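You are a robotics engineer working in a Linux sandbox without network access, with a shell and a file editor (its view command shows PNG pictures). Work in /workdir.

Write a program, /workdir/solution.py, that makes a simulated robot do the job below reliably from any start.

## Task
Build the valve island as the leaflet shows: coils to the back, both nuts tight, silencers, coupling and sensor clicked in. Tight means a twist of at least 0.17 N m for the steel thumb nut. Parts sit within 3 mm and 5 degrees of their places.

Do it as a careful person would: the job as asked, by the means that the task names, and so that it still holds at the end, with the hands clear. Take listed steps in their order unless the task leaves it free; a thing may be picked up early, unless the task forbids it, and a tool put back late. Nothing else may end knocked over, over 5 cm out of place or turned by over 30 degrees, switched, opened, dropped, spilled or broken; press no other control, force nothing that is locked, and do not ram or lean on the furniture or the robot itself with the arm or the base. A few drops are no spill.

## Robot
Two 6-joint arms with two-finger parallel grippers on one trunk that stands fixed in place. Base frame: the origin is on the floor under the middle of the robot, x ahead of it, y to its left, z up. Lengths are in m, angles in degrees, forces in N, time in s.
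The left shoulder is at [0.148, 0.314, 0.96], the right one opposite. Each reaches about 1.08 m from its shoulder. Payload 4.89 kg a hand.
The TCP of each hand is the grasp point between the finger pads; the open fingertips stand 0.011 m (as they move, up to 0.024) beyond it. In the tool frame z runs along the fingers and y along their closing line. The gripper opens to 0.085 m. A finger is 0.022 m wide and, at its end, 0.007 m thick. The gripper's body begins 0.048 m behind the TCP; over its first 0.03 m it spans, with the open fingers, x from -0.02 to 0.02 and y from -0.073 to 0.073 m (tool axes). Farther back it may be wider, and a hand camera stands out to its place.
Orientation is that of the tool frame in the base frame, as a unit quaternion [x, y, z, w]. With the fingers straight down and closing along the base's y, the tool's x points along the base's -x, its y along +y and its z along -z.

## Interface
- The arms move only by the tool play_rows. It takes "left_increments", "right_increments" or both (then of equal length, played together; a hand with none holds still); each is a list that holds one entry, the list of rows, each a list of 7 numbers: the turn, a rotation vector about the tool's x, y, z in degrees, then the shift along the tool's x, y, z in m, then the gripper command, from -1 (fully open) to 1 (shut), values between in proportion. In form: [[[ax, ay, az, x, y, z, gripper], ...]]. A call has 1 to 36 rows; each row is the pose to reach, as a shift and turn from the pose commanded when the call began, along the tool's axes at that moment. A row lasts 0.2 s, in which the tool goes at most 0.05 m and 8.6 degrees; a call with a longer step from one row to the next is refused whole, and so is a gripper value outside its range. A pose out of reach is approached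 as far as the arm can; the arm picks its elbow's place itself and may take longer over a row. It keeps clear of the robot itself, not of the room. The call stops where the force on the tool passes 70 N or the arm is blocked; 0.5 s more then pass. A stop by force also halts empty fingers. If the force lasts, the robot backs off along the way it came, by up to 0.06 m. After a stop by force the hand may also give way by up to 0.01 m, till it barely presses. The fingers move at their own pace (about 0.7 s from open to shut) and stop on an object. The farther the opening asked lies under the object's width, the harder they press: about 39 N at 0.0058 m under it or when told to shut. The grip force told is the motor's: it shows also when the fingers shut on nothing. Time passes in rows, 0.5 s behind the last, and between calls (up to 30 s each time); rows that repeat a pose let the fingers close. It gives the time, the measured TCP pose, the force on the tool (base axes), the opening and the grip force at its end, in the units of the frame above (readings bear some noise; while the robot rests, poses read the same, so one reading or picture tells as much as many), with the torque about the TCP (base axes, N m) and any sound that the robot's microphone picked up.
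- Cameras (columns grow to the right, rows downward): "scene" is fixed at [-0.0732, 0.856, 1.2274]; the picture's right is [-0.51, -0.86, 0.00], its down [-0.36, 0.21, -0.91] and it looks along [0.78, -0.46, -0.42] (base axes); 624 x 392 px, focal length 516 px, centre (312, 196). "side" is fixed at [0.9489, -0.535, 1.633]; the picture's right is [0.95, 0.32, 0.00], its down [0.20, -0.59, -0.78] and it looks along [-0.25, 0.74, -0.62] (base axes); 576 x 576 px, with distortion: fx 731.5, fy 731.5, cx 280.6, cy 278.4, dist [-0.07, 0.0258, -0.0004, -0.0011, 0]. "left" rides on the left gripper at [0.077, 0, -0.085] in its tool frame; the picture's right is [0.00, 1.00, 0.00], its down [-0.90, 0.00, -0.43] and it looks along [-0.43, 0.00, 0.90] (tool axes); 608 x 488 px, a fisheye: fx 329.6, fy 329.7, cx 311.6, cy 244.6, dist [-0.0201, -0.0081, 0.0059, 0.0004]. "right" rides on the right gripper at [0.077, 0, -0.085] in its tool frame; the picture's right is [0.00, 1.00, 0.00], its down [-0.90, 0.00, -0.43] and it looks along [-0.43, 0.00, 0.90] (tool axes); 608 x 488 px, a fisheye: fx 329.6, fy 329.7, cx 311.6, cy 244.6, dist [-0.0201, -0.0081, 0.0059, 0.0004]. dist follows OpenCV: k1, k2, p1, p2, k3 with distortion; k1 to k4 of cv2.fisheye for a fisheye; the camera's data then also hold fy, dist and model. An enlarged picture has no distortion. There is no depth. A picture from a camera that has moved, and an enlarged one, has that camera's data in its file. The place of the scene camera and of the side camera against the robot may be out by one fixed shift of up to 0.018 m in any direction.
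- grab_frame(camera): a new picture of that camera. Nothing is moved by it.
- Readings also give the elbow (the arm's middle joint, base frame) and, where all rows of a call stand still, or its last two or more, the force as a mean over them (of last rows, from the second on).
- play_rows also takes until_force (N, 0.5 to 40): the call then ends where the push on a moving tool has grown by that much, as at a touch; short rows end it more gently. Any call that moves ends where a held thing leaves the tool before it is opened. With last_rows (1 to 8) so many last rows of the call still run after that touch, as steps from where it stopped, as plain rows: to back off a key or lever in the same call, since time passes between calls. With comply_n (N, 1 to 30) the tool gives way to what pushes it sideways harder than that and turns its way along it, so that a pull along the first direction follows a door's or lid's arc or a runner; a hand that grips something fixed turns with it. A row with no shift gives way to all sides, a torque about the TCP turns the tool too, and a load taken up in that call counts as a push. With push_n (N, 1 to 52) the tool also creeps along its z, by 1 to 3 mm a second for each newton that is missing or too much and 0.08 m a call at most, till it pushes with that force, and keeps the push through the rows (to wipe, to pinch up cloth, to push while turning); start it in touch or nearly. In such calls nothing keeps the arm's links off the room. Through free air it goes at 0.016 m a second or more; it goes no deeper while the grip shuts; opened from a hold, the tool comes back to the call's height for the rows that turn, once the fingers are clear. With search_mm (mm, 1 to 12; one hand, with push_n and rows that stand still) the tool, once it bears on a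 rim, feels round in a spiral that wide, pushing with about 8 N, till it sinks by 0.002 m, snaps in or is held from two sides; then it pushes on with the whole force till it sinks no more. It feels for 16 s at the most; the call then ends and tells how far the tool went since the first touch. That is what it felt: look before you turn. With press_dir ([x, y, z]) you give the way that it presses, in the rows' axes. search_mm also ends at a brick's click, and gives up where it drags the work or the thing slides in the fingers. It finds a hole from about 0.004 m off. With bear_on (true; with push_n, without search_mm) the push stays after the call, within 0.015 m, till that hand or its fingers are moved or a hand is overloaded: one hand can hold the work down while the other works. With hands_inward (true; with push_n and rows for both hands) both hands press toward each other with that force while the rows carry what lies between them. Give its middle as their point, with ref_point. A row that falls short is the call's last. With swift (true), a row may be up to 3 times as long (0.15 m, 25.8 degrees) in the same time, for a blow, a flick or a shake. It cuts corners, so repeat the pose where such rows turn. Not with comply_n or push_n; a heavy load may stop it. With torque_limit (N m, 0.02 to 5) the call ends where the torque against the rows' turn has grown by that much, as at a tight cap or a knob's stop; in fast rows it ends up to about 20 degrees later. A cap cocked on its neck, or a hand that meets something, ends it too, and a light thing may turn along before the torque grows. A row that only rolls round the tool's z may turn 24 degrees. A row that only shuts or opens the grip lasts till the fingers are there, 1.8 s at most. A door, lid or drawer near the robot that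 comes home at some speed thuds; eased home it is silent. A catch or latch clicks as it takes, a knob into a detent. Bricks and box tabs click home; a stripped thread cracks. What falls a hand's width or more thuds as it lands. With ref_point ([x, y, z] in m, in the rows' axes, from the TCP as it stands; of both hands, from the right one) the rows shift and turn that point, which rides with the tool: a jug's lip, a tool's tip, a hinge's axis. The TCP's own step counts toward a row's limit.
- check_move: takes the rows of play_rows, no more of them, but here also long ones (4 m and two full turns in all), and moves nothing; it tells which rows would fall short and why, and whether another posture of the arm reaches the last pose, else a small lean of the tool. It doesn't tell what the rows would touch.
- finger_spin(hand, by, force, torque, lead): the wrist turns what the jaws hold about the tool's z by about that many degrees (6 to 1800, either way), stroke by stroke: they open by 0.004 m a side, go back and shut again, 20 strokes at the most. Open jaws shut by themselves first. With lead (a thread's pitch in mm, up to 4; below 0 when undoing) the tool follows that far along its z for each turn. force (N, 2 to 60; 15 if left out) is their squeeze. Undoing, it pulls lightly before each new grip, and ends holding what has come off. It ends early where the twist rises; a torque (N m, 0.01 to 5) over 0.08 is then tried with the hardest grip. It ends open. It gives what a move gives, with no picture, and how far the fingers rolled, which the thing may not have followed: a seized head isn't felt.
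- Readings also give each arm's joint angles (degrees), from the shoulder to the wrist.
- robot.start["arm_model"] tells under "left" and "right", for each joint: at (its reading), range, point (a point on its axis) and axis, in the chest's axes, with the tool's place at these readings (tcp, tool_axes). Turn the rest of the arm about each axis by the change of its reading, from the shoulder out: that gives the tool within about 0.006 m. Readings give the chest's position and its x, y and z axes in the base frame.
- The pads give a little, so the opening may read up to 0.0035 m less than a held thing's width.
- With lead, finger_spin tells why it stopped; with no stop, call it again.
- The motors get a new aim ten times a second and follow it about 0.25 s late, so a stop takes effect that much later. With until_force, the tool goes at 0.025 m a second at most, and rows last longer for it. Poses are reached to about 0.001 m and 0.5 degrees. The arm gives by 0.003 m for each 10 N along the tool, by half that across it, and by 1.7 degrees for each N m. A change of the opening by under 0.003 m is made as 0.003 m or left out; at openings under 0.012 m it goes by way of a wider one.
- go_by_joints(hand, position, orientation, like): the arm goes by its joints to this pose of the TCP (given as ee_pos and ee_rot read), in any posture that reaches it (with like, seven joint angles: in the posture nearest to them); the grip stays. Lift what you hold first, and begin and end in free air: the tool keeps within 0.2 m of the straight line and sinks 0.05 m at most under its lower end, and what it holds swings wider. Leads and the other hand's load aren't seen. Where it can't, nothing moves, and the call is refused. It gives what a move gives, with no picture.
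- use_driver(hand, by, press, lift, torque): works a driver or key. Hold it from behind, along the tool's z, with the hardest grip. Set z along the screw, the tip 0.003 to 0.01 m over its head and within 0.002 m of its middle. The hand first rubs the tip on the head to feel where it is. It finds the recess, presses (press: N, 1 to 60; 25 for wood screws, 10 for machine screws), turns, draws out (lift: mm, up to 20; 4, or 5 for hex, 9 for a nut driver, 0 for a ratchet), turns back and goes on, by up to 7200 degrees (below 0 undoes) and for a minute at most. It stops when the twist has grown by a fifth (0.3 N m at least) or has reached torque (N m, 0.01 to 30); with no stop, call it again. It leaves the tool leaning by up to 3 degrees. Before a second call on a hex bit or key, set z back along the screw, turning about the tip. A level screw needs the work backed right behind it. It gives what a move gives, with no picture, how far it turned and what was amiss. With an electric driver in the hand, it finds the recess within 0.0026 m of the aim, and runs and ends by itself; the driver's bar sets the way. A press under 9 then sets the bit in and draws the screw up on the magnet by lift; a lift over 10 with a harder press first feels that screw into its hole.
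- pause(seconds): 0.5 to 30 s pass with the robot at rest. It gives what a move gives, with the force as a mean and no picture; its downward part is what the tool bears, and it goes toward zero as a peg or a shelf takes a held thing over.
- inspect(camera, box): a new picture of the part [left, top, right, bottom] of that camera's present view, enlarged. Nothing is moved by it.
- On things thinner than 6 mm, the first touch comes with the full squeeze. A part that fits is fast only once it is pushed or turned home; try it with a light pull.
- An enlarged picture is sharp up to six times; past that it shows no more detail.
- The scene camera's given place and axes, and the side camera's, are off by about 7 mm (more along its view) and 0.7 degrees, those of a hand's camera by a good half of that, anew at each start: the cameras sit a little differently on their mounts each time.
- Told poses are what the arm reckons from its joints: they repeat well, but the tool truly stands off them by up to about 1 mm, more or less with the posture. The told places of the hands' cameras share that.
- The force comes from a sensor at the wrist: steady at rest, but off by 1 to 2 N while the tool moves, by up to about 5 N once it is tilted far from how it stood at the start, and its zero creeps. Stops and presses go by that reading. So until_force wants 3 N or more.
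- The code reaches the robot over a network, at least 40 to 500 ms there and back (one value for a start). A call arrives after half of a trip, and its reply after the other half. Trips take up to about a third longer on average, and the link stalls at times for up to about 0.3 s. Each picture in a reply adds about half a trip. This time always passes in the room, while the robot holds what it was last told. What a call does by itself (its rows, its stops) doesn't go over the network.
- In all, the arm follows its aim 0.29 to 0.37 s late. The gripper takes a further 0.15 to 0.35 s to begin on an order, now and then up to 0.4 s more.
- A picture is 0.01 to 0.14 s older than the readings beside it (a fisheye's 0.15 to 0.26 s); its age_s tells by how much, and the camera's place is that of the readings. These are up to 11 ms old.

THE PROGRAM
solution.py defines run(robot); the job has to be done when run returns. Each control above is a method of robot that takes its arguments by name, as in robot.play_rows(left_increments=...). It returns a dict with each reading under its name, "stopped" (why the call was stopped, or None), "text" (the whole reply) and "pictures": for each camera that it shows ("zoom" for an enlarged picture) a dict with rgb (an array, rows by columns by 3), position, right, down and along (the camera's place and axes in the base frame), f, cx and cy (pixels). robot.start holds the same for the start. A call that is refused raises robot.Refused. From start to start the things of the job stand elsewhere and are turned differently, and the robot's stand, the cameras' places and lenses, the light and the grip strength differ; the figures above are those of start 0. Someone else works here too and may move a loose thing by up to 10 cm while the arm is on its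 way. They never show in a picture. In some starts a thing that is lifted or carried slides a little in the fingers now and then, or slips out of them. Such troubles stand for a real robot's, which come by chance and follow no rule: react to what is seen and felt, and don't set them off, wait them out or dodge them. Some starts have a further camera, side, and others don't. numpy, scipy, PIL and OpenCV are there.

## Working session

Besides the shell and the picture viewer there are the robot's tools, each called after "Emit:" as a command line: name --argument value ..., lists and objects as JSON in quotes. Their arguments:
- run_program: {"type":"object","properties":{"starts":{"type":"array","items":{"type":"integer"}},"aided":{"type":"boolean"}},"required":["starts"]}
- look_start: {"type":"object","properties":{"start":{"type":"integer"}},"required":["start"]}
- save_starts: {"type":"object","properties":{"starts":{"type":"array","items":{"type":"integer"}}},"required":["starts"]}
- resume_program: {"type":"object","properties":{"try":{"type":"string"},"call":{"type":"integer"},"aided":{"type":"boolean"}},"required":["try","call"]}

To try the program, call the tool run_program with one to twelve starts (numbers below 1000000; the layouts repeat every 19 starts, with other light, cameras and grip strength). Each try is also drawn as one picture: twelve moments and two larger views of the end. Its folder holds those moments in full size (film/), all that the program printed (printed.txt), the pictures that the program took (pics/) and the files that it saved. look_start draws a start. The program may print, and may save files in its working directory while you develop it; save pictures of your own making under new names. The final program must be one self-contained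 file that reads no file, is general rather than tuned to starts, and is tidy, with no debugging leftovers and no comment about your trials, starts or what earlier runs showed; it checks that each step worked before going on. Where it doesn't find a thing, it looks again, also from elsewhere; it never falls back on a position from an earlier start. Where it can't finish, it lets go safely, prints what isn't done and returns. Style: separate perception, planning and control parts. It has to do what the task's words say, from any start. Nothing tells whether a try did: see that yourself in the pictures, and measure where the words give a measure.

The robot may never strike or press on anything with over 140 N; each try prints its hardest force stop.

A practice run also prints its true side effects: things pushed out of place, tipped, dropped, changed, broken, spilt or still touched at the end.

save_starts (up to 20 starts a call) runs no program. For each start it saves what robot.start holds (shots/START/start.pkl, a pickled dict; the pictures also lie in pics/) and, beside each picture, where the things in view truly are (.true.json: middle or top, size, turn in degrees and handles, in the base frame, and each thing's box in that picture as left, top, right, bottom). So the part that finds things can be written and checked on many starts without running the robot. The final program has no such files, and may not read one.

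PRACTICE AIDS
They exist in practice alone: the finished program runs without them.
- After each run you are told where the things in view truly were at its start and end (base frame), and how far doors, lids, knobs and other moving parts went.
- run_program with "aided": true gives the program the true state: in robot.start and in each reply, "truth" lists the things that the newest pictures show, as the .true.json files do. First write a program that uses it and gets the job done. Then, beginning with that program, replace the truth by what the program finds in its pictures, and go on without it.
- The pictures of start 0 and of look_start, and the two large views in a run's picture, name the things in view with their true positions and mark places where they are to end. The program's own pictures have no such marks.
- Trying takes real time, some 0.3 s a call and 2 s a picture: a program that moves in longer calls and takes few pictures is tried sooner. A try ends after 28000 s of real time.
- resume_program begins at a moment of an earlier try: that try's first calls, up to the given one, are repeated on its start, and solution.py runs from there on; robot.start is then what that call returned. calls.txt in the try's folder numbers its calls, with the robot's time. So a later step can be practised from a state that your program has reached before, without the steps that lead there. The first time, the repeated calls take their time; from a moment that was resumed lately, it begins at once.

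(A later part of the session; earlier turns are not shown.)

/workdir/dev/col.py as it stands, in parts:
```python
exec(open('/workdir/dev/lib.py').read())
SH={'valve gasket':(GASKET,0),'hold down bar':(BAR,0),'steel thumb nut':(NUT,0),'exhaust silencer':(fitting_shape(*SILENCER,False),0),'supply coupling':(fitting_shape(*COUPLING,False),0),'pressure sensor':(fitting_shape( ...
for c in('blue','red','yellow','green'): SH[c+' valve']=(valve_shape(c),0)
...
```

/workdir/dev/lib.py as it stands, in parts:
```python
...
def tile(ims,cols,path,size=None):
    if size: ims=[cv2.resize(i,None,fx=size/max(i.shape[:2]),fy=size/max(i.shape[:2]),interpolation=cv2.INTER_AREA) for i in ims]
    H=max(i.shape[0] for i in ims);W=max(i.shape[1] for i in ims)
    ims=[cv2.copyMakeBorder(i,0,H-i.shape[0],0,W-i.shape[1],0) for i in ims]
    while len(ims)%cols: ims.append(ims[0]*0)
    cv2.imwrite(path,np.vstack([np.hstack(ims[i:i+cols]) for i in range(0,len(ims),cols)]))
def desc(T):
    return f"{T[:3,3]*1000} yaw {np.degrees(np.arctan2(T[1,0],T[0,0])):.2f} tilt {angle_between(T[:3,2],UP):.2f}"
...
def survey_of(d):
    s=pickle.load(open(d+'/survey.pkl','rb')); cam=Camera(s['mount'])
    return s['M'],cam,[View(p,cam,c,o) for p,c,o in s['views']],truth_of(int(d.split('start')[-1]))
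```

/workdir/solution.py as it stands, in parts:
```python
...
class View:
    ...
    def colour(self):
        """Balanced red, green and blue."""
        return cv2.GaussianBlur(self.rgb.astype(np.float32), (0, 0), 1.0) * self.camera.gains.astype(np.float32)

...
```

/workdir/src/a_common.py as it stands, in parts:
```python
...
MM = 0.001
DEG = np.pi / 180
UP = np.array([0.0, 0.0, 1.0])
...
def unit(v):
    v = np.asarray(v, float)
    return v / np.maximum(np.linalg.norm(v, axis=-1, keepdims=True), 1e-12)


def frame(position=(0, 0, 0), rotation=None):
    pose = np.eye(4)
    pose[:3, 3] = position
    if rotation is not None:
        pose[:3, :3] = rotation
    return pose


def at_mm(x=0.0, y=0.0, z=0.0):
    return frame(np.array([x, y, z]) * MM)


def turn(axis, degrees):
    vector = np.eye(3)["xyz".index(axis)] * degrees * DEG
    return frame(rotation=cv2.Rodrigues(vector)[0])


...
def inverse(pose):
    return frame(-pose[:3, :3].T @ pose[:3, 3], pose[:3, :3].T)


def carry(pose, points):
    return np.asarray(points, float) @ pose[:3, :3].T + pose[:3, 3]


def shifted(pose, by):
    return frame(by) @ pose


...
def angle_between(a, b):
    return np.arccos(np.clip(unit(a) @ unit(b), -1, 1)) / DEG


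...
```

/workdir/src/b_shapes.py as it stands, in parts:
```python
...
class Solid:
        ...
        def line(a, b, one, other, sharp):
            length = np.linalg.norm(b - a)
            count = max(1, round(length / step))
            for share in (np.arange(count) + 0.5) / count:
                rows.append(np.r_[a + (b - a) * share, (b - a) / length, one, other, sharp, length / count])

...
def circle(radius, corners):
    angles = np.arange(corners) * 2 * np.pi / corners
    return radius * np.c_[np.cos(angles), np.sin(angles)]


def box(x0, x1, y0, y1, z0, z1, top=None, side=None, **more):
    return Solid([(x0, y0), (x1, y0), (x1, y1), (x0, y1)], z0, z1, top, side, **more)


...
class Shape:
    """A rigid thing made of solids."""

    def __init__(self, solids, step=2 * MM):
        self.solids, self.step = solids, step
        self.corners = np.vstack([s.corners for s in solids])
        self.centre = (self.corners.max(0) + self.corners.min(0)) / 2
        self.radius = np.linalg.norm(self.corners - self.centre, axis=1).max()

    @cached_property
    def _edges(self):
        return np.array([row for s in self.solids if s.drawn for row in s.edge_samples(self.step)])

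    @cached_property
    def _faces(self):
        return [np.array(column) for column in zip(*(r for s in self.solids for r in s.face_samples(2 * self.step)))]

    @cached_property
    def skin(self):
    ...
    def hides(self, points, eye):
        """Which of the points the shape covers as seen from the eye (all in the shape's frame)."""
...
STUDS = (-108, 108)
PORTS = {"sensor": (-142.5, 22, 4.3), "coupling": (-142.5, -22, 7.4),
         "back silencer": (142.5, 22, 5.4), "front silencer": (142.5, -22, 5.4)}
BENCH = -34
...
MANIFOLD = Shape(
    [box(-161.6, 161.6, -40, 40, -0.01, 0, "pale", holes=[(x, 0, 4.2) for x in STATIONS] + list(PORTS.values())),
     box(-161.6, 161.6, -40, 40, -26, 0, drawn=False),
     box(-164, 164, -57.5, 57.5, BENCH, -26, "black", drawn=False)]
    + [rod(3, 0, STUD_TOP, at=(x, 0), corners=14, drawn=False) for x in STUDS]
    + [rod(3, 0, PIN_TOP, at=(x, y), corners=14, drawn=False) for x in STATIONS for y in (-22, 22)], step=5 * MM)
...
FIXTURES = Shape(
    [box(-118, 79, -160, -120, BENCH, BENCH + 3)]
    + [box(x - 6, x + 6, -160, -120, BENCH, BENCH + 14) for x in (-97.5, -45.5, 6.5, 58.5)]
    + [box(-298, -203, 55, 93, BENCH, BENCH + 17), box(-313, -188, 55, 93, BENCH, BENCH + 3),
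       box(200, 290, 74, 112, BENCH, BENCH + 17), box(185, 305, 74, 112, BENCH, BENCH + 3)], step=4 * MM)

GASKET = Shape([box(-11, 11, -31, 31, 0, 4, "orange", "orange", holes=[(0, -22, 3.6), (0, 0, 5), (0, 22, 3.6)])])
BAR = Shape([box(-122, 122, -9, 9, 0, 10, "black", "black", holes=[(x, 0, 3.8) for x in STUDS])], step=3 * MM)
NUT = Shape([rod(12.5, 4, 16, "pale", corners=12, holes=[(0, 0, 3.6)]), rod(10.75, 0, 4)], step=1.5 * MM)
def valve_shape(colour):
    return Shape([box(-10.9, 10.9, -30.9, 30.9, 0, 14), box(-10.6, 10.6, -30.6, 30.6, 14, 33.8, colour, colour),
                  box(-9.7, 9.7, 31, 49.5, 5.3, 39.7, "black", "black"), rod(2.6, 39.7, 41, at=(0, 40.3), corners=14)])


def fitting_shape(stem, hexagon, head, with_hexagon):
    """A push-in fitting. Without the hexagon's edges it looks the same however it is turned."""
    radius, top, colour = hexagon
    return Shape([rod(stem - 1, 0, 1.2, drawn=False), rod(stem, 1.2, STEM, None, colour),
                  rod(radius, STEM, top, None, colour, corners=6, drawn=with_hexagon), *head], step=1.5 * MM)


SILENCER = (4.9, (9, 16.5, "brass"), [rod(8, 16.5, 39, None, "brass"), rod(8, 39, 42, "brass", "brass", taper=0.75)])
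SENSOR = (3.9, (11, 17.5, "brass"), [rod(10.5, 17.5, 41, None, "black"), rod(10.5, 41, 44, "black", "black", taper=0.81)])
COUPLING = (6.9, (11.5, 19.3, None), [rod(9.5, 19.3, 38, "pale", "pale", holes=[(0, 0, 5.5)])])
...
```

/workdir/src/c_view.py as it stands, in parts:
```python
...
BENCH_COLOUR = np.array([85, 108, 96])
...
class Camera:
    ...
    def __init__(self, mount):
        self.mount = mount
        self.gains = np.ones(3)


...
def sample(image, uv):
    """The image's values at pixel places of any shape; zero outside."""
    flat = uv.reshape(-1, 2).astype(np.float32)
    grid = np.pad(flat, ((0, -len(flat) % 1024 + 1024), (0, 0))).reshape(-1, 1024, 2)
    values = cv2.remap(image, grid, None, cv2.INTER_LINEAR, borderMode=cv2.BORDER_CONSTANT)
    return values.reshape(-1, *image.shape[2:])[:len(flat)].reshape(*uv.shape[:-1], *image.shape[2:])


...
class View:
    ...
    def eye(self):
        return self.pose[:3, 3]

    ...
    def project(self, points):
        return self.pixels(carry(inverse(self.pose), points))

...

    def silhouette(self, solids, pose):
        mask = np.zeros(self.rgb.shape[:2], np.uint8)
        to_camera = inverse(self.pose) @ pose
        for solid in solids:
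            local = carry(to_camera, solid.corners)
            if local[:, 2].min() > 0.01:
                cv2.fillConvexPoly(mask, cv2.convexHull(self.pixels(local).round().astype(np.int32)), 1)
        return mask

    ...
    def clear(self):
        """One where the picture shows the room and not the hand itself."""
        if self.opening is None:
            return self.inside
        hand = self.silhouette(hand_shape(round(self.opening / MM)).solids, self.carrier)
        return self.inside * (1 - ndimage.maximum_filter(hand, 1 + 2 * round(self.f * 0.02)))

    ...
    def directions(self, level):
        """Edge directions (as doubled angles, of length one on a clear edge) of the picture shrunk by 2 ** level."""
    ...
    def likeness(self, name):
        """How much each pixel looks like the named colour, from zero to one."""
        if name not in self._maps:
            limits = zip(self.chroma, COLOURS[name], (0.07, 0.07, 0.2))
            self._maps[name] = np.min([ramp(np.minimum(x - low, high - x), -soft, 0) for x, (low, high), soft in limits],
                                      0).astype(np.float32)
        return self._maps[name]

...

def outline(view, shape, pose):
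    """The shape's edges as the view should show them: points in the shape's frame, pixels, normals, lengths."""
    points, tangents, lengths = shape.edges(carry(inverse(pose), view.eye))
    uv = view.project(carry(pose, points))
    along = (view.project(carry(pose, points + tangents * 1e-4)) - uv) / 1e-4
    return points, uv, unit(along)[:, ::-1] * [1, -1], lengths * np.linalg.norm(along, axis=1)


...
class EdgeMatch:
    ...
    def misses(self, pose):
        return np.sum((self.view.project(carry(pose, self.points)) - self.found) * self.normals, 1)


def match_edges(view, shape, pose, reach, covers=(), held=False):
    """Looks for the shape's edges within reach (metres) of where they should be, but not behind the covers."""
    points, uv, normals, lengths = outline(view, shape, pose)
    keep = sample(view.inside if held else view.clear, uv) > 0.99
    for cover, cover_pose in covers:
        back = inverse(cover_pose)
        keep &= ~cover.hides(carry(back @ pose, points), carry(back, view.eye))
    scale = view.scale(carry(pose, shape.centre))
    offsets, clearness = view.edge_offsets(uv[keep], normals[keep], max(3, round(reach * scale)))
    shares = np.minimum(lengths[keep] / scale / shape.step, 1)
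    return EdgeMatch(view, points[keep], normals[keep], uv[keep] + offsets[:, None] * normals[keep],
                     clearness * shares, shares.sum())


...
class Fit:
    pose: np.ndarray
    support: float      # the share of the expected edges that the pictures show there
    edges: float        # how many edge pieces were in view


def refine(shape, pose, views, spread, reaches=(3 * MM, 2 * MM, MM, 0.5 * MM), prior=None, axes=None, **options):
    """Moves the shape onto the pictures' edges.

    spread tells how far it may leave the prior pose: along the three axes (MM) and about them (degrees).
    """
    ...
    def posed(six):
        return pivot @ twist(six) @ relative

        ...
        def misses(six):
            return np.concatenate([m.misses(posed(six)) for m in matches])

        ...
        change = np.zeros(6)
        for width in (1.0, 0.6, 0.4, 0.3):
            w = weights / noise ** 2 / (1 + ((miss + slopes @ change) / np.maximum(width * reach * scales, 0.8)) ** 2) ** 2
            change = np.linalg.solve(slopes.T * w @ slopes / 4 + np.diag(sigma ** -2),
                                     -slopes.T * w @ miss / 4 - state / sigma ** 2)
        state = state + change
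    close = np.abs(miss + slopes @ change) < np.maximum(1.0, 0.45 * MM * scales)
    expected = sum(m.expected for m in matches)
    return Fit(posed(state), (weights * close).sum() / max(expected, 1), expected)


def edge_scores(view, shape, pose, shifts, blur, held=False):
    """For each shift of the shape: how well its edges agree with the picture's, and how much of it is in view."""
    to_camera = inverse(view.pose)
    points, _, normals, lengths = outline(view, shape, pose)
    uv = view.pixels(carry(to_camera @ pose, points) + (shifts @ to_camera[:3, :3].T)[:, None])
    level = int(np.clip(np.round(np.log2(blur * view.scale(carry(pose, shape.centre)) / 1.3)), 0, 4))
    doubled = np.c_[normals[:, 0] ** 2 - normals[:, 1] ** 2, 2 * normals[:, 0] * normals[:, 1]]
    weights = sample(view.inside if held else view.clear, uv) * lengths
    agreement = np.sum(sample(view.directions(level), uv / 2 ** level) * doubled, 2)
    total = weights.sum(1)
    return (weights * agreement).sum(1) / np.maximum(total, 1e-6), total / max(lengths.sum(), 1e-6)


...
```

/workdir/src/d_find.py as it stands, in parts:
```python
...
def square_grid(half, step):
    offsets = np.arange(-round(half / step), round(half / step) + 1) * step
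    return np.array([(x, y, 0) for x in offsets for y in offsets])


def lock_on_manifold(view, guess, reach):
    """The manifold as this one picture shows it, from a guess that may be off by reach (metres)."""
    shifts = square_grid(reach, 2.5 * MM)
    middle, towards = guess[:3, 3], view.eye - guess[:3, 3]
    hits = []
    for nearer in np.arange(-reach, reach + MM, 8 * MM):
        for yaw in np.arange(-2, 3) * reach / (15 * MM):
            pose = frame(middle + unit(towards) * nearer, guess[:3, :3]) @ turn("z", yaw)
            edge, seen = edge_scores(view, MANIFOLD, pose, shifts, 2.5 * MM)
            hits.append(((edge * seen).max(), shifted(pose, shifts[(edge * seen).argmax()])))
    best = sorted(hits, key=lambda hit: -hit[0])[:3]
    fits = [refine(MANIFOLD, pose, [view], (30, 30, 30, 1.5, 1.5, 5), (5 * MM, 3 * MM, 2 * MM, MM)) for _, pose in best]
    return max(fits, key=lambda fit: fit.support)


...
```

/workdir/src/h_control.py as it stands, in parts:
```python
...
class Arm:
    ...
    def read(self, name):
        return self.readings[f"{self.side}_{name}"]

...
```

```bash
cd /workdir && python3 - <<'E'
s=open('src/b_shapes.py').read()
s=s.replace('''
GASKET = Shape(''','''
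# The leaflet's frame lies in its leaning face, at the middle of the lower edge; the second solid is its stand.
LEAFLET = Shape([box(-210, 210, 0, 0.01, 0, 305, None, "pale"), box(-210, 210, 0.5, 110, 0, 305, drawn=False)], step=8 * MM)
LEAFLET_LEAN = 20.5

# The swing clamp kit at the left end of the bench belongs to another job, and the wall is behind the bench.
SURROUNDINGS = Shape([box(-440, -400, -165, -60, BENCH, BENCH + 15), box(-900, -455, -230, 150, BENCH, BENCH + 65),
                      box(-900, -478, 150, 350, BENCH, BENCH + 290), box(-900, 700, 350, 400, BENCH, 900)], step=50 * MM)
WORKTOP = (-460, 385, -225, 290)

GASKET = Shape(''')
open('src/b_shapes.py','w').write(s)

s=open('src/c_view.py').read()
s=s.replace('''def outline(view, shape, pose):
    """The shape's edges as the view should show them: points in the shape's frame, pixels, normals, lengths."""
    points, tangents, lengths = shape.edges(carry(inverse(pose), view.eye))
''','''def uncovered(view, shape, pose, points, covers):
    """Which of the shape's points are not hidden by any of the covers, which are pairs of shape and pose."""
    keep = np.ones(len(points), bool)
    sight = np.linspace(carry(pose, shape.centre), view.eye, 40)
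    for cover, cover_pose in covers:
        back = inverse(cover_pose)
        if np.linalg.norm(carry(back, sight) - cover.centre, axis=1).min() < cover.radius + shape.radius + 5 * MM:
            keep &= ~cover.hides(carry(back @ pose, points), carry(back, view.eye))
    return keep


def outline(view, shape, pose, covers=()):
    """The shape's edges as the view should show them: points in the shape's frame, pixels, normals, lengths."""
    edges = shape.edges(carry(inverse(pose), view.eye))
    keep = uncovered(view, shape, pose, edges[0], covers)
    points, tangents, lengths = (column[keep] for column in edges)
''')
s=s.replace('''    points, uv, normals, lengths = outline(view, shape, pose)
    keep = sample(view.inside if held else view.clear, uv) > 0.99
    for cover, cover_pose in covers:
        back = inverse(cover_pose)
        keep &= ~cover.hides(carry(back @ pose, points), carry(back, view.eye))
''','''    points, uv, normals, lengths = outline(view, shape, pose, covers)
    keep = sample(view.inside if held else view.clear, uv) > 0.99
''')
i=s.index('def edge_scores(')
s=s[:i]+'''def edge_scores(view, shape, pose, shifts, blur, covers=(), held=False):
    """For each shift of the shape: the length (metres) of its edges that agree with the picture's, and that in view."""
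    to_camera, scale = inverse(view.pose), view.scale(carry(pose, shape.centre))
    points, _, normals, lengths = outline(view, shape, pose, covers)
    uv = view.pixels(carry(to_camera @ pose, points) + (shifts @ to_camera[:3, :3].T)[:, None])
    level = int(np.clip(np.round(np.log2(blur * scale / 1.3)), 0, 4))
    doubled = np.c_[normals[:, 0] ** 2 - normals[:, 1] ** 2, 2 * normals[:, 0] * normals[:, 1]]
    weights = sample(view.inside if held else view.clear, uv) * lengths / scale
    agreement = np.sum(sample(view.directions(level), uv / 2 ** level) * doubled, 2)
    return np.array([(weights * agreement).sum(1), weights.sum(1)])


def colour_scores(view, shape, pose, shifts, covers=(), held=False):
    """For each shift of the shape: the area of its coloured faces that shows their colour, and that in view."""
    to_camera = inverse(view.pose)
    faces = shape.faces(carry(inverse(pose), view.eye))
    keep = uncovered(view, shape, pose, faces[0], covers)
    points, areas, names = (column[keep] for column in faces)
    uv = view.pixels(carry(to_camera @ pose, points) + (shifts @ to_camera[:3, :3].T)[:, None])
    weights = sample(view.inside if held else view.clear, uv) * areas
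    agreement = np.zeros_like(weights)
    for name in set(names):
        agreement[:, names == name] = sample(view.likeness(name), uv[:, names == name])
    return np.array([(weights * agreement).sum(1), weights.sum(1)])


def share_of(scores):
    agreeing, seen = sum(scores)
    return agreeing / np.maximum(seen, 0.6 * seen.max() + 1e-12)


def best_shift(shape, pose, views, shifts, blur, **options):
    """The merit and the pose of the shift at which edges and colours agree best with the pictures."""
    edge = share_of(edge_scores(view, shape, pose, shifts, blur, **options) for view in views)
    merit = edge + 0.7 * share_of(colour_scores(view, shape, pose, shifts, **options) for view in views)
    return merit.max(), shifted(pose, shifts[merit.argmax()])
'''
s=s.replace('''    support: float      # the share of the expected edges that the pictures show there
    edges: float        # how many edge pieces were in view
''','''    support: float      # the share of the expected edges that the pictures show there
    colour: float       # the share of the expected colours that they show there
    edges: float        # how many edge pieces were in view

    @property
    def rating(self):
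        return self.support * (0.4 + 0.6 * self.colour) * min(1.0, self.edges / 25)
''')
s=s.replace('''    return Fit(posed(state), (weights * close).sum() / max(expected, 1), expected)''','''    colour = share_of(colour_scores(view, shape, posed(state), np.zeros((1, 3)), **options) for view in views)
    return Fit(posed(state), (weights * close).sum() / max(expected, 1), colour[0], expected)''')
s=s.replace('''    def silhouette(self''','''    def shows(self, point):
        """Whether the point is in the picture and not behind the hand."""
        return carry(inverse(self.pose), point)[2] > 0.02 and sample(self.clear, self.project(point[None]))[0] > 0.5

    def silhouette(self''')
open('src/c_view.py','w').write(s)

s=open('src/d_find.py').read()
s=s.replace('''            edge, seen = edge_scores(view, MANIFOLD, pose, shifts, 2.5 * MM)
            hits.append(((edge * seen).max(), shifted(pose, shifts[(edge * seen).argmax()])))''','''            merit = edge_scores(view, MANIFOLD, pose, shifts, 2.5 * MM)[0]
            hits.append((merit.max(), shifted(pose, shifts[merit.argmax()])))''')
s+='''

def balance_colours(camera, views, manifold):
    """Sets the camera's gains so that the bench has its known colour."""
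    points = carry(manifold, square_grid(0.2, 0.01) * [1.7, 1, 1] + [0, 0, BENCH * MM])
    pixels = [sample(view.rgb, uv)[sample(view.clear, uv) > 0.99] for view in views for uv in [view.project(points)]]
    camera.gains = (BENCH_COLOUR / np.median(np.vstack(pixels), 0)).astype(np.float32)
    for view in views:
        view.forget_colours()


def find_leaflet(views, manifold):
    """The leaflet stands behind the manifold and faces the robot."""
    shifts = np.array([(x, y, 0) for x in range(-180, 181, 5) for y in range(-70, 71, 5)]) * MM @ manifold[:3, :3].T
    guesses = [manifold @ at_mm(0, 160, BENCH) @ turn("z", yaw) @ turn("x", -LEAFLET_LEAN) for yaw in (-5, 0, 5)]
    _, pose = max((best_shift(LEAFLET, guess, views, shifts, 5 * MM) for guess in guesses), key=lambda hit: hit[0])
    return refine(LEAFLET, pose, views, (20, 20, 1, 0.5, 0.2, 5), (10 * MM, 6 * MM, 3 * MM, 2 * MM), axes=manifold)


class TopView:
    """Several pictures seen as maps of level planes, on a grid in the manifold's frame."""

    CELL = 2.5 * MM

    def __init__(self, views, manifold, bounds):
        self.views, self.manifold = views, manifold
        x0, x1, y0, y1 = np.array(bounds) * MM
        self.grid = np.dstack(np.meshgrid(np.arange(x0, x1, self.CELL), np.arange(y0, y1, self.CELL), 0.0))
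        self._pixels = {}

    def colour_maps(self, colour, heights, known):
        """How much each cell shows the colour at each height, leaving out known things of that colour."""
        layers = []
        for view in self.views:
            seen = view.clear.copy()
            for shape, pose in known:
                mask = view.silhouette([s for s in shape.solids if colour in (s.top, s.side)], pose)
                seen *= 1 - cv2.dilate(mask, np.ones((3, 3)))
            layers.append(np.dstack([seen * view.likeness(colour), seen]))
        for height in heights:
            if height not in self._pixels:
                points = carry(self.manifold, self.grid + UP * height).astype(np.float32)
                self._pixels[height] = [view.project(points).astype(np.float32) for view in self.views]
            total = sum(sample(layer, uv) for layer, uv in zip(layers, self._pixels[height]))
            yield total[..., 0] / np.maximum(total[..., 1], 0.8)

    def patches(self, colour, size, heights, known, count):
        """Frames on the likeliest patches of that colour and size."""
        yaws = np.arange(0, 180, 12 * MM / size.max() / DEG) if np.ptp(size) > 4 * MM else [0]
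        offsets = square_grid(np.linalg.norm(size) / 2 + 8 * MM, self.CELL)
        kernels = []
        for yaw in yaws:
            beyond = (np.abs(offsets @ turn("z", yaw)[:3, :2]) - size / 2).max(1).reshape(round(len(offsets) ** 0.5), -1).T
            inner, ring = beyond < -MM, (beyond > 2 * MM) & (beyond < 8 * MM)
            kernels.append((inner / inner.sum() - 0.6 * ring / ring.sum()).astype(np.float32))
        hits = []
        for height, layer in zip(heights, self.colour_maps(colour, heights, known)):
            merits = np.array([cv2.filter2D(layer, -1, kernel, borderType=cv2.BORDER_CONSTANT) for kernel in kernels])
            merit = merits.max(0)
            for row, column in np.argwhere((merit > 0.12) & (merit == cv2.dilate(merit, np.ones((7, 7))))):
                yaw = yaws[merits[:, row, column].argmax()]
                hits.append((merit[row, column], self.manifold @ frame(self.grid[row, column] + UP * height) @ turn("z", yaw)))
        found = []
        for _, pose in sorted(hits, key=lambda hit: -hit[0]):
            if len(found) < count and all(np.linalg.norm((pose - other)[:2, 3]) > 14 * MM for other in found):
                found.append(pose)
        return found


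def cube_grid(half, step):
    offsets = np.arange(-round(half / step), round(half / step) + 1) * step
    return np.stack(np.meshgrid(offsets, offsets, offsets), -1).reshape(-1, 3)


def fit_part(kind, guesses, views, covers, reach=6 * MM):
    """The best fit of a part near any of the guessed poses."""
    centre = carry(guesses[0], kind.shape.centre)
    views = [view for view in views if any(view.shows(p) for p in [centre, *carry(guesses[0], kind.shape.ends)])]
    views = sorted(views, key=lambda view: -view.scale(centre) * view.shows(centre))[:4]
    if not views:
        return Fit(guesses[0], 0, 0, 0)
    step = reach / 2
    hits = [best_shift(kind.shape, guess, views, cube_grid(reach, step), step, covers=covers) for guess in guesses]
    fits = [refine(kind.shape, pose, views, (6, 6, 6, 8, 8, 10), (max(step, 2 * MM), 2 * MM, MM, 0.5 * MM), covers=covers)
            for _, pose in sorted(hits, key=lambda hit: -hit[0])[:2]]
    return max(fits, key=lambda fit: fit.rating)


def search(kind, rests, top, floors, known, count):
    """Fits of parts of one kind in the top view, best first. floors are the heights (MM) that they may lie at."""
    fits = []
    for rest in rests:
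        middle, size = kind.patch(rest)
        heights = [round(floor + middle[2] / MM) // 4 * 4 * MM for floor in floors]
        for patch in top.patches(kind.colour, size, heights, known, count + 2):
            guesses = [patch @ spin @ frame(-middle) @ rest for spin in kind.doubts(rest)]
            fits.append(fit_part(kind, guesses, top.views, known))
    found = []
    for fit in sorted(fits, key=lambda fit: -fit.rating):
        centres = [carry(other.pose, kind.shape.centre) for other in found]
        if all(np.linalg.norm(carry(fit.pose, kind.shape.centre) - centre) > 14 * MM for centre in centres):
            found.append(fit)
    return found
'''
open('src/d_find.py','w').write(s)

s=open('src/c_view.py').read()
s=s.replace('''    @cached_property
    def chroma(self):''','''    def forget_colours(self):
        self._maps.clear()
        self.__dict__.pop("chroma", None)

    @cached_property
    def chroma(self):''')
s=s.replace("self.gains = np.ones(3)","self.gains = np.ones(3, np.float32)")
open('src/c_view.py','w').write(s)
s=open('src/b_shapes.py').read()
s=s.replace('''        self.radius = np.linalg.norm(self.corners - self.centre, axis=1).max()
''','''        self.radius = np.linalg.norm(self.corners - self.centre, axis=1).max()
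        size = np.ptp(self.corners, axis=0)
        self.ends = self.centre + np.outer((-0.35, 0.35), size * (size == size.max()))
''')
open('src/b_shapes.py','w').write(s)
E
cat > src/bb_kinds.py <<'E'
@dataclass(eq=False)
class Pinch:
    """A way to hold a part: the closing line, the width along it, and points midway between the faces held."""
    across: np.ndarray
    width: float
    face: np.ndarray
    cost: float = 0.0


def pinch(across, width, xs, ys, zs, cost=0.0):
    axes = [np.arange(low, high + 0.01, 1.0) for low, high in (xs, ys, zs)]
    return Pinch(unit(across), width * MM, np.stack(np.meshgrid(*axes), -1).reshape(-1, 3) * MM, cost)


def round_pinches(width, z0, z1, step=15):
    return [pinch(turn("z", angle)[:3, 0], width, (0, 0), (0, 0), (z0, z1)) for angle in range(0, 180, step)]


@dataclass(eq=False)
class Kind:
    """What the parts of one kind share."""
    name: str
    count: int
    shape: Shape
    colour: str                 # the colour that it is spotted by
    pinches: list
    depth: float                # how far (MM) the fingers should reach over it
    falls: list                 # turns from upright to the other ways it can lie
    twins: list                 # turns about its middle that leave it the same
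    lean: float = 45.0          # how far the hand may lean while it sets the part in
    offset: float = 0.0         # how far (MM) from its middle, towards the camera, it is best held
    detailed: Shape = None      # with the edges that tell how a round part is turned

    @cached_property
    def rests(self):
        """Poses in which it lies on the plane z = 0, upright first."""
        turned = [tilt @ frame(-self.shape.centre) for tilt in [np.eye(4), *self.falls]]
        return [shifted(pose, -UP * carry(pose, self.shape.corners)[:, 2].min()) for pose in turned]

    @cached_property
    def symmetries(self):
        return [frame(self.shape.centre) @ twin @ frame(-self.shape.centre) for twin in [np.eye(4), *self.twins]]

    def patch(self, rest):
        """The middle and the size of the patch of its colour that it shows from above."""
        corners = carry(rest, np.vstack([s.corners for s in self.shape.solids if self.colour in (s.top, s.side)]))
        low, high = corners.min(0), corners.max(0)
        return low + (high - low) * [0.5, 0.5, 0.8], (high - low)[:2]

    def doubts(self, rest):
        """Turns about the patch's middle that the patch alone leaves open."""
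        size = self.patch(rest)[1]
        if self.shape is GASKET:
            return [np.eye(4), *(turn("y", a) for a in (-42, -22, 22, 42)), *(turn("x", a) for a in (-24, -12, 12, 24))]
        if self.shape is BAR or (self.shape.is_round and abs(rest[2, 2]) > 0.9):
            return [np.eye(4)]
        return [turn("z", yaw) for yaw in range(0, 360, 180 if np.ptp(size) > 4 * MM else 20)]

    def righted(self, pose):
        """Of the poses that look the same, the most upright."""
        return max((pose @ symmetry for symmetry in self.symmetries), key=lambda twin: round(twin[2, 2], 3))


def valve(colour):
    pinches = [pinch((1, 0, 0), 21.4, (0, 0), (-30, 30), (1, 33)), pinch((0, 1, 0), 80.4, (-9, 9), (9.3, 9.3), (6, 33), 6)]
    falls = [turn("y", 90), turn("y", -90), turn("x", 90), turn("x", -90), turn("x", 185)]
    return Kind(f"{colour} valve", 1, valve_shape(colour), colour, pinches, 18, falls, [])


def fitting(name, count, spec, colour, width, head):
    twins = [turn("z", angle) for angle in range(60, 360, 60)]
    return Kind(name, count, fitting_shape(*spec, False), colour, round_pinches(width, *head), 17,
                [turn("x", 90), turn("x", 180)], twins, lean=50, detailed=fitting_shape(*spec, True))


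FLAT_TWINS = [turn("z", 180), turn("x", 180), turn("y", 180)]
VALVES = [valve(colour) for colour in ("blue", "red", "yellow", "green")]
GASKETS = Kind("gasket", 4, GASKET, "orange",
               [pinch((1, 0, 0), 22, (0, 0), (-30, 30), (0, 4)), pinch((0, 1, 0), 62, (-10, 10), (0, 0), (0, 4), 1)],
               4, [], FLAT_TWINS)
BARS = Kind("hold-down bar", 1, BAR, "black",
            [pinch((0, 1, 0), 18, (-60, 60), (0, 0), (0, 10)), ],
            10, [turn("x", 90)], FLAT_TWINS, lean=25, offset=18)
NUTS = Kind("thumb nut", 2, NUT, "pale", round_pinches(24.4, 4, 16), 12, [turn("x", 180), turn("x", 90)],
            [turn("z", angle) for angle in range(90, 360, 90)], lean=1)
SILENCERS = fitting("silencer", 2, SILENCER, "brass", 16, (17, 39))
SENSORS = fitting("sensor", 1, SENSOR, "black", 21, (18, 41))
COUPLINGS = fitting("coupling", 1, COUPLING, "pale", 19, (20, 38))

# The order in which they are looked for: the plain ones come last, when much of the picture is accounted for.
KINDS = [*VALVES, GASKETS, BARS, SILENCERS, SENSORS, COUPLINGS, NUTS]
E
python3 - <<'E'
s=open('/workdir/src/b_shapes.py').read()
s=s.replace('''        self.ends = ''','''        self.is_round = all(len(s.low) > 4 for s in solids)
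        self.ends = ''')
open('/workdir/src/b_shapes.py','w').write(s)
E
cat >> dev/lib.py <<'E'
TRUTH_NAME={'gasket':'valve gasket','hold-down bar':'hold down bar','thumb nut':'steel thumb nut','silencer':'exhaust silencer','sensor':'pressure sensor','coupling':'supply coupling'}
def truth_err(kind,pose,T):
    c=carry(pose,kind.shape.centre); ts=[t for t in T if t['name']==TRUTH_NAME.get(kind.name,kind.name)]
    if not ts: return None,np.full(3,np.nan)
    t=min(ts,key=lambda t:np.linalg.norm(c-t['centre'])); return t,(c-t['centre'])*1000
E
cat > dev/det.py <<'E'
exec(open('/workdir/dev/lib.py').read())
for d in sys.argv[1:]:
    M,cam,V,T=survey_of(d); V=V[5:]; balance_colours(cam,V,M); t0=time.time()
    L=find_leaflet(V,M); print(d,'leaflet',desc(inverse(M)@L.pose),round(L.support,2),round(L.colour,2),round(time.time()-t0,1))
    known=[(MANIFOLD,M),(FIXTURES,M),(LEAFLET,L.pose)]; top=TopView(V,M,(-395,400,-240,300)); P=[]
    for k in KINDS:
        t0=time.time(); fits=search(k,k.rests[:1],top,(BENCH,BENCH+12),known,k.count)
        if len(fits)<k.count or fits[k.count-1].rating<0.6: fits=search(k,k.rests,top,(BENCH,BENCH+12),known,k.count)
        s=''
        for i,f in enumerate(fits[:k.count+1]):
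            t,e=truth_err(k,f.pose,T)
            s+=f" |{'*' if i>=k.count else ''}{f.rating:.2f} s{f.support:.2f} c{f.colour:.2f} e{np.linalg.norm(e):.0f}"+(f" t{angle_between(f.pose[:3,2],UP):.0f}/{t['tilt']}" if i<k.count and t else '')
            if i<k.count: known.append((k.shape,f.pose)); P.append((k.name,f.pose))
        print(f'  {k.name[:8]:8} {time.time()-t0:.1f}s',s)
    pickle.dump((M,L.pose,P),open(d+'/det.pkl','wb'))
E
python3 dev/det.py runs/008_start190 runs/007_start6
```

```text
runs/008_start190 leaflet [-12.61 152.1  -31.66] yaw -0.44 tilt 20.62 0.91 0.87 5.3
  blue val 8.2s  |0.49 s0.57 c0.76 e5 t7/0 |*0.20 s0.32 c0.37 e31
  red valv 0.6s  |0.63 s0.77 c0.69 e1 t1/0 |*0.19 s0.29 c0.42 e130
  yellow v 10.8s  |0.51 s0.61 c0.73 e2 t6/0 |*0.15 s0.22 c0.51 e22
  green va 0.9s  |0.63 s0.71 c0.82 e1 t2/0
  gasket   2.6s  |0.80 s0.84 c0.92 e2 t3/0 |0.74 s0.79 c0.90 e1 t3/0 |0.74 s0.79 c0.89 e1 t10/12 |0.69 s0.73 c0.90 e2 t24/24 |*0.32 s0.44 c0.56 e29
  hold-dow 1.8s  |0.76 s0.82 c0.89 e2 t1/0 |*0.39 s0.98 c0.00 e177
  silencer 1.1s  |0.70 s0.77 c0.86 e1 t0/0 |0.65 s0.71 c0.84 e2 t1/0 |*0.27 s0.34 c0.70 e104
  sensor   3.3s  |0.52 s0.66 c0.65 e2 t1/0 |*0.42 s0.61 c0.49 e16
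  coupling 3.2s  |0.38 s0.38 c1.00 e434 t107/0 |*0.38 s0.40 c0.90 e161
  thumb nu 1.9s  |0.60 s0.61 c0.99 e2 t4/0 |0.44 s0.44 c1.00 e559 t5/0 |*0.40 s1.00 c0.00 e290
runs/007_start6 leaflet [  3.41 158.9  -31.66] yaw 1.19 tilt 20.79 0.96 0.87 4.8
  blue val 0.6s  |0.68 s0.76 c0.83 e1 t1/0
  red valv 1.2s  |0.65 s0.74 c0.81 e1 t1/0 |*0.20 s0.29 c0.51 e189
  yellow v 9.5s  |0.60 s0.68 c0.79 e1 t1/0 |*0.21 s0.32 c0.40 e23
  green va 7.9s  |0.57 s0.75 c0.60 e1 t1/0 |*0.17 s0.27 c0.39 e28
  gasket   2.4s  |0.78 s0.81 c0.94 e1 t2/0 |0.75 s0.79 c0.92 e1 t25/26 |0.74 s0.79 c0.90 e1 t24/24 |0.61 s0.68 c0.83 e1 t1/0 |*0.25 s0.35 c0.53 e30
  hold-dow 0.9s  |0.88 s0.95 c0.88 e1 t0/0 |*0.51 s0.60 c0.74 e350
  silencer 0.4s  |0.75 s0.81 c0.89 e1 t1/0 |0.70 s0.76 c0.89 e1 t2/0 |*0.34 s0.52 c0.42 e176
  sensor   1.1s  |0.57 s0.71 c0.67 e1 t1/0 |*0.45 s0.65 c0.48 e15
  coupling 1.2s  |0.47 s0.47 c1.00 e299 t91/92 |*0.47 s0.48 c0.96 e258
  thumb nu 1.6s  |0.51 s0.51 c1.00 e455 t4/0 |0.39 s1.00 c0.00 e138 t93/0 |*0.31 s0.40 c0.63 e408
```

```bash
cd /workdir && cat >> dev/lib.py <<'E'
def crop_fit(view,shape,pose,covers=(),held=False,size=300,pad=1.25,dots=True):
    uv=view.project(carry(pose,shape.corners)); c=(uv.max(0)+uv.min(0))/2; h=np.ptp(uv,axis=0).max()/2*pad+4; k=size/2/h
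    A=np.array([[k,0,size/2-k*c[0]],[0,k,size/2-k*c[1]]])
    im=cv2.warpAffine(np.ascontiguousarray(view.rgb[...,::-1]),A,(size,size),flags=cv2.INTER_CUBIC)
    if dots:
        m=match_edges(view,shape,pose,0.5*MM,covers,held); sc=view.scale(carry(pose,shape.centre))
        ok=(np.abs(m.misses(pose))<max(1,.45*MM*sc))&(m.weights>0.15)
        for u,o in zip(view.project(carry(pose,m.points)),ok):
            cv2.circle(im,tuple(np.round((A@np.r_[u,1])*8).astype(int)),8,(255,255,0) if o else (255,0,255),-1,cv2.LINE_AA,3)
    return im
E
cat > dev/t6.py <<'E'
exec(open('/workdir/dev/lib.py').read())
d='runs/008_start190'
M,cam,V,T=survey_of(d); V=V[5:]; balance_colours(cam,V,M)
M,L,P=pickle.load(open(d+'/det.pkl','rb')); K={k.name:k for k in KINDS}
ims=[]
for n,p in [P[0],P[2],P[9],P[11],P[13]]:
    vs=[v for v in V if v.shows(carry(p,K[n].shape.centre))][:3]
    ims+=[crop_fit(v,K[n].shape,p,size=260) for v in vs]+[np.zeros((260,260,3),np.uint8)]*(3-len(vs))
tile(ims,6,'/tmp/b.png'); a=cv2.imread('/tmp/b.png')
known=[(MANIFOLD,M),(FIXTURES,M),(LEAFLET,L)]+[(K[n].shape,p) for n,p in P[:12]]; top=TopView(V,M,(-395,400,-240,300))
ms=[np.dstack([cv2.resize((m[::-1]*255).astype(np.uint8),(780,530))]*3) for m in top.colour_maps('pale',[-20*MM,0],known)]
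cv2.imwrite('/tmp/a.png',np.vstack([a,np.hstack(ms)]))
E
python3 dev/t6.py
```

```text
(no output)
```

View /tmp/a.png

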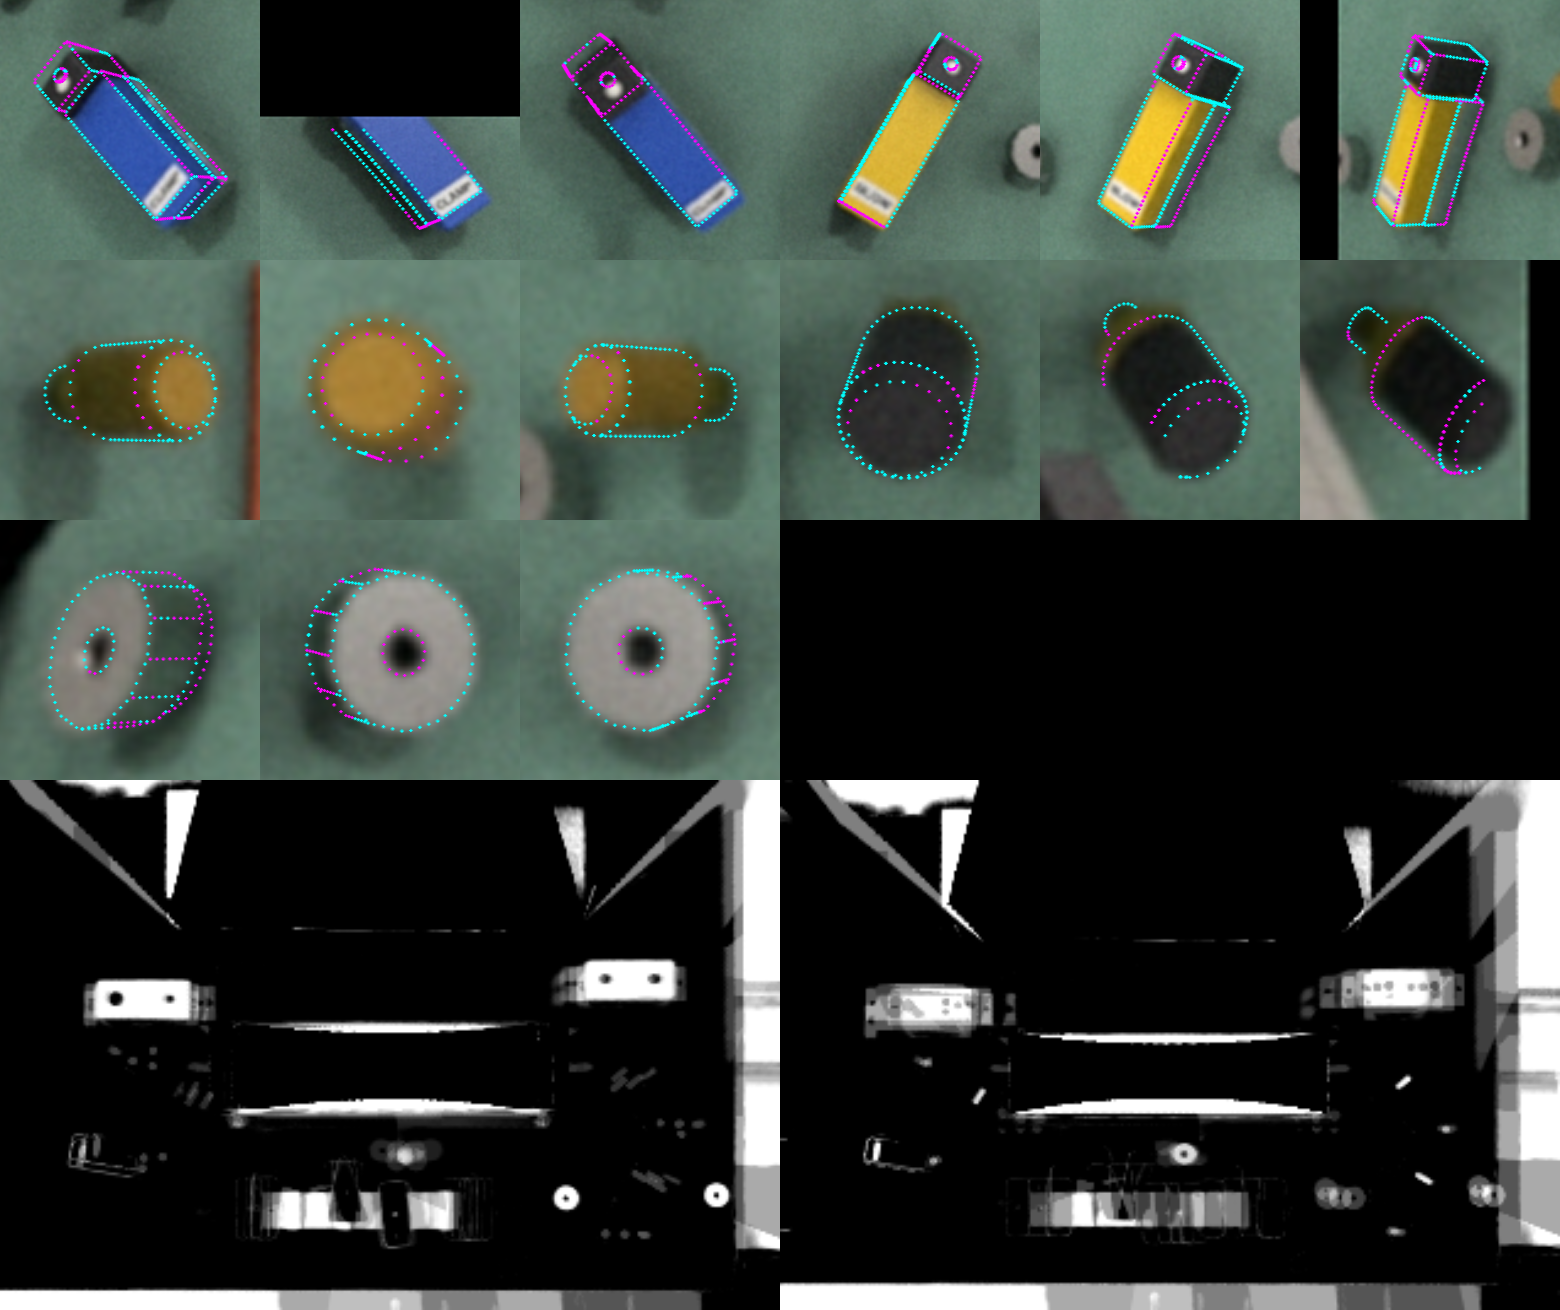

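```bash
cd /workdir && cat dev/t2.py | head -30; python3 -c "
import pickle
L=pickle.load(open('runs/004_start0/log.pkl','rb')); print(type(L),len(L)); e=L[10] if isinstance(L,list) else L; print({k:(type(v).__name__) for k,v in e.items()} if isinstance(e,dict) else [type(x) for x in e])"; cat dev/geo0.py | head -12
```

```text
exec(open('dev/t1.py').read().split('for v in V[:9]:\n    f=refine')[0])
def sharp(sh,T,vs):
    tot=0;n=0
    for v in vs:
        _,uv,nn,l=outline(v,sh,T); k=sample(v.clear,uv)>.99
        g=np.linalg.norm(sample(v.tones,uv+nn*1.)-sample(v.tones,uv-nn*1.),axis=1)
        tot+=(g/(g+.2)*l*k).sum(); n+=(l*k).sum()
    return tot/n
def tune(mk,p,T,vs,spread):
    p=dict(p)
    for it in range(3):
        T=refine(mk(**p),T,vs,spread,reaches=(MM,.5*MM)).pose
        Ts=[refine(mk(**p),T,[v],[1,1,.1,.05,.05,1],reaches=(MM,.5*MM)).pose for v in vs]
        for k in p:
            c=p[k]+np.array([-1.2,-.9,-.6,-.3,-.15,0,.15,.3,.6,.9,1.2] if it<2 else [-.2,-.1,0,.1,.2])
            s=[sum(sharp(mk(**{**p,k:x}),t,[v]) for v,t in zip(vs,Ts)) for x in c]; p[k]=round(float(c[np.argmax(s)]),2)
    print(p,max(s)/len(vs),desc(T), desc(refine(mk(**p),T,vs,[5]*6,reaches=(MM,.5*MM)).pose))
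def fit(rs,z0,zs,R,zh,zb,r,zt,rt,H):
    return Shape([rod(rs,z0,zs),rod(R,zs,zh,corners=6),rod(r,zb,zt),rod(r,zt,H,taper=rt/r)],step=1.5*MM)
def cou(rs,z0,zs,R,zh,zb,r,H,h):
    return Shape([rod(rs,z0,zs),rod(R,zs,zh,corners=6),rod(r,zb,H,holes=[(0,0,h)])],step=1.5*MM)
sp=[5,5,.2,.05,.05,10]
tune(fit,dict(rs=4,z0=0.5,zs=12,R=11,zh=16.5,zb=17,r=10.5,zt=41,rt=8.5,H=44),frame([0.6126,0.8003,.7202])@turn('z',-104),V[13:15],sp)
tune(cou,dict(rs=7,z0=0.5,zs=12,R=11.5,zh=18.5,zb=19,r=9.5,H=38,h=5.2),frame([0.6382,0.4396,.7202])@turn('z',168),V[15:18],sp)
tune(fit,dict(rs=5,z0=0.5,zs=12,R=9,zh=15.5,zb=16,r=8,zt=39,rt=6,H=42),frame([0.6435,0.2772,.7202])@turn('z',148),V[18:21],sp)
tune(lambda R,z0,H,h,r,z1:Shape([rod(R,z0,H,corners=12,holes=[(0,0,h)]),rod(r,z1,z0)],step=1.5*MM),dict(R=12.5,z0=3,H=16,h=3.5,r=10.5,z1=0),frame([0.8324,0.1848,.7201])@turn('z',-105.4),V[21:24],sp)
tune(lambda a,b,z,r,r1,r2,r3,x,y:Shape([box(-a,a,-b,b,z,0,holes=[(q,0,r) for q in STATIONS]+[(-x,y,r1),(-x,-y,r2),(x,y,r3),(x,-y,r3)]),box(-161.5, 161.5, -39.9, 39.9, -26, z, drawn=False)],step=5*MM),dict(a=161.5,b=40,z=-14,r=4.3,r1=4.5,r2=7.5,r3=5.5,x=142.5,y=22),M,V[:9],[1]*6)
<class 'list'> 27
{'tag': 'str', 'pic': 'dict', 'st': 'dict', 'keys': 'list'}
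import sys; sys.path.insert(0,'dev')
from cal1 import *
x=np.load('tmp/cal1.npy');D=se3(x[:6]);M=man(x[6:10])
def rect(e,T,u,v,ur,vr,res,grid,gam=0.7):
    a,b=np.meshgrid(np.arange(ur[0],ur[1],res)/1000,np.arange(vr[1],vr[0],-res)/1000)
    P=a.reshape(-1,1)*np.array(u)+b.reshape(-1,1)*np.array(v)
    uv=proj2(e,tf(T,P),D).reshape(*a.shape,2).astype(np.float32)
    im=cv2.remap(e['pic']['rgb'],uv[...,0],uv[...,1],cv2.INTER_CUBIC)[...,::-1]
    im=(255*(im/255.)**gam).astype(np.uint8).copy(); o=im.copy()
    for k in range(-600,600,grid):
        X=int(round((k-ur[0])/res)); Y=int(round((vr[1]-k)/res))
        cv2.line(o,(X,0),(X,9999),(255,0,255),1); cv2.line(o,(0,Y),(9999,Y),(255,0,255),1)
```

```bash
cd /workdir && head -12 dev/t1.py; cat > dev/t7.py <<'E'
exec(open('dev/t1.py').read().split('for v in V[:9]:\n    f=refine')[0])
T=frame([0.436,0.638,0.72])@turn('z',-144)@at_mm(0,-9.4)
sh=valve_shape('red'); f=refine(sh,T,V[9:12],[5,5,.2,.05,.05,10]); T=f.pose; print(desc(T),f.support)
N=frame([0.8324,0.1848,.7201])@turn('z',-105.4)
ims=[crop_fit(v,sh,T,size=420) for v in V[9:12]]
g=np.dstack(np.meshgrid(np.arange(-21,21,.1),np.arange(-36,6,.1),33.8))*MM
im=sample(V[10].rgb,V[10].project(carry(T,g)))[...,::-1].copy()
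for k in range(10,420,50): cv2.line(im,(0,k),(30,k),(255,255,0)); cv2.line(im,(k,0),(k,30),(255,255,0))
ims.append(im)
ims+=[crop_fit(v,NUT,N,size=420) for v in V[21:24]]+[crop_fit(V[15],fitting_shape(*COUPLING,True),frame([0.6382,0.4396,.7202])@turn('z',168),size=420)]
tile(ims,4,'/tmp/a.png')
E
python3 dev/t7.py
```

```text
exec(open('dev/lib.py').read())
L=pickle.load(open('runs/004_start0/log.pkl','rb'))
RC=Rotation.from_matrix([Rotation.from_quat(e['st']['left_ee_rot']).as_matrix().T@told_camera_pose(e['pic'])[:3,:3] for e in L]).mean().as_matrix()
C0=frame([0.077,0,-0.085],RC); x=np.load('tmp/cal1.npy')
cam=Camera(C0@twist(x[:6]))
V=[View(e['pic'],cam,frame(e['st']['left_ee_pos'],told_camera_pose(e['pic'])[:3,:3]@RC.T),0.085) for e in L]
M=frame(x[6:9])@turn('z',-45)
for it in range(2):
    ms=[match_edges(v,MANIFOLD,M,2*MM) for v in V[:9]]; m0=cam.mount.copy(); M0=M.copy()
    def res(p):
        cam.mount=m0@twist(p[:6])
        for v in V[:9]: v.f=v.picture['f']*(1+p[12]*(it==0))
[-0.01  0.04  0.35  0.05  0.15  2.56 -0.03 -0.03 -0.4   0.06  1.06 -2.28 -1.08] 0.15790877858622612 [684.46 508.27 753.64] yaw -45.13 tilt 0.06 [-1.15 -0.75 13.8 ]
[-0.07  0.   -0.29 -0.04  0.27 -0.35  0.    0.02 -0.01  0.02  0.05  0.41  0.  ] 0.14558918268935486 [684.47 508.28 753.63] yaw -45.11 tilt 0.06 [-1.22 -0.75 13.51]
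[430.37 646.56 720.13] yaw -144.39 tilt 0.01 0.9066001095148802
```

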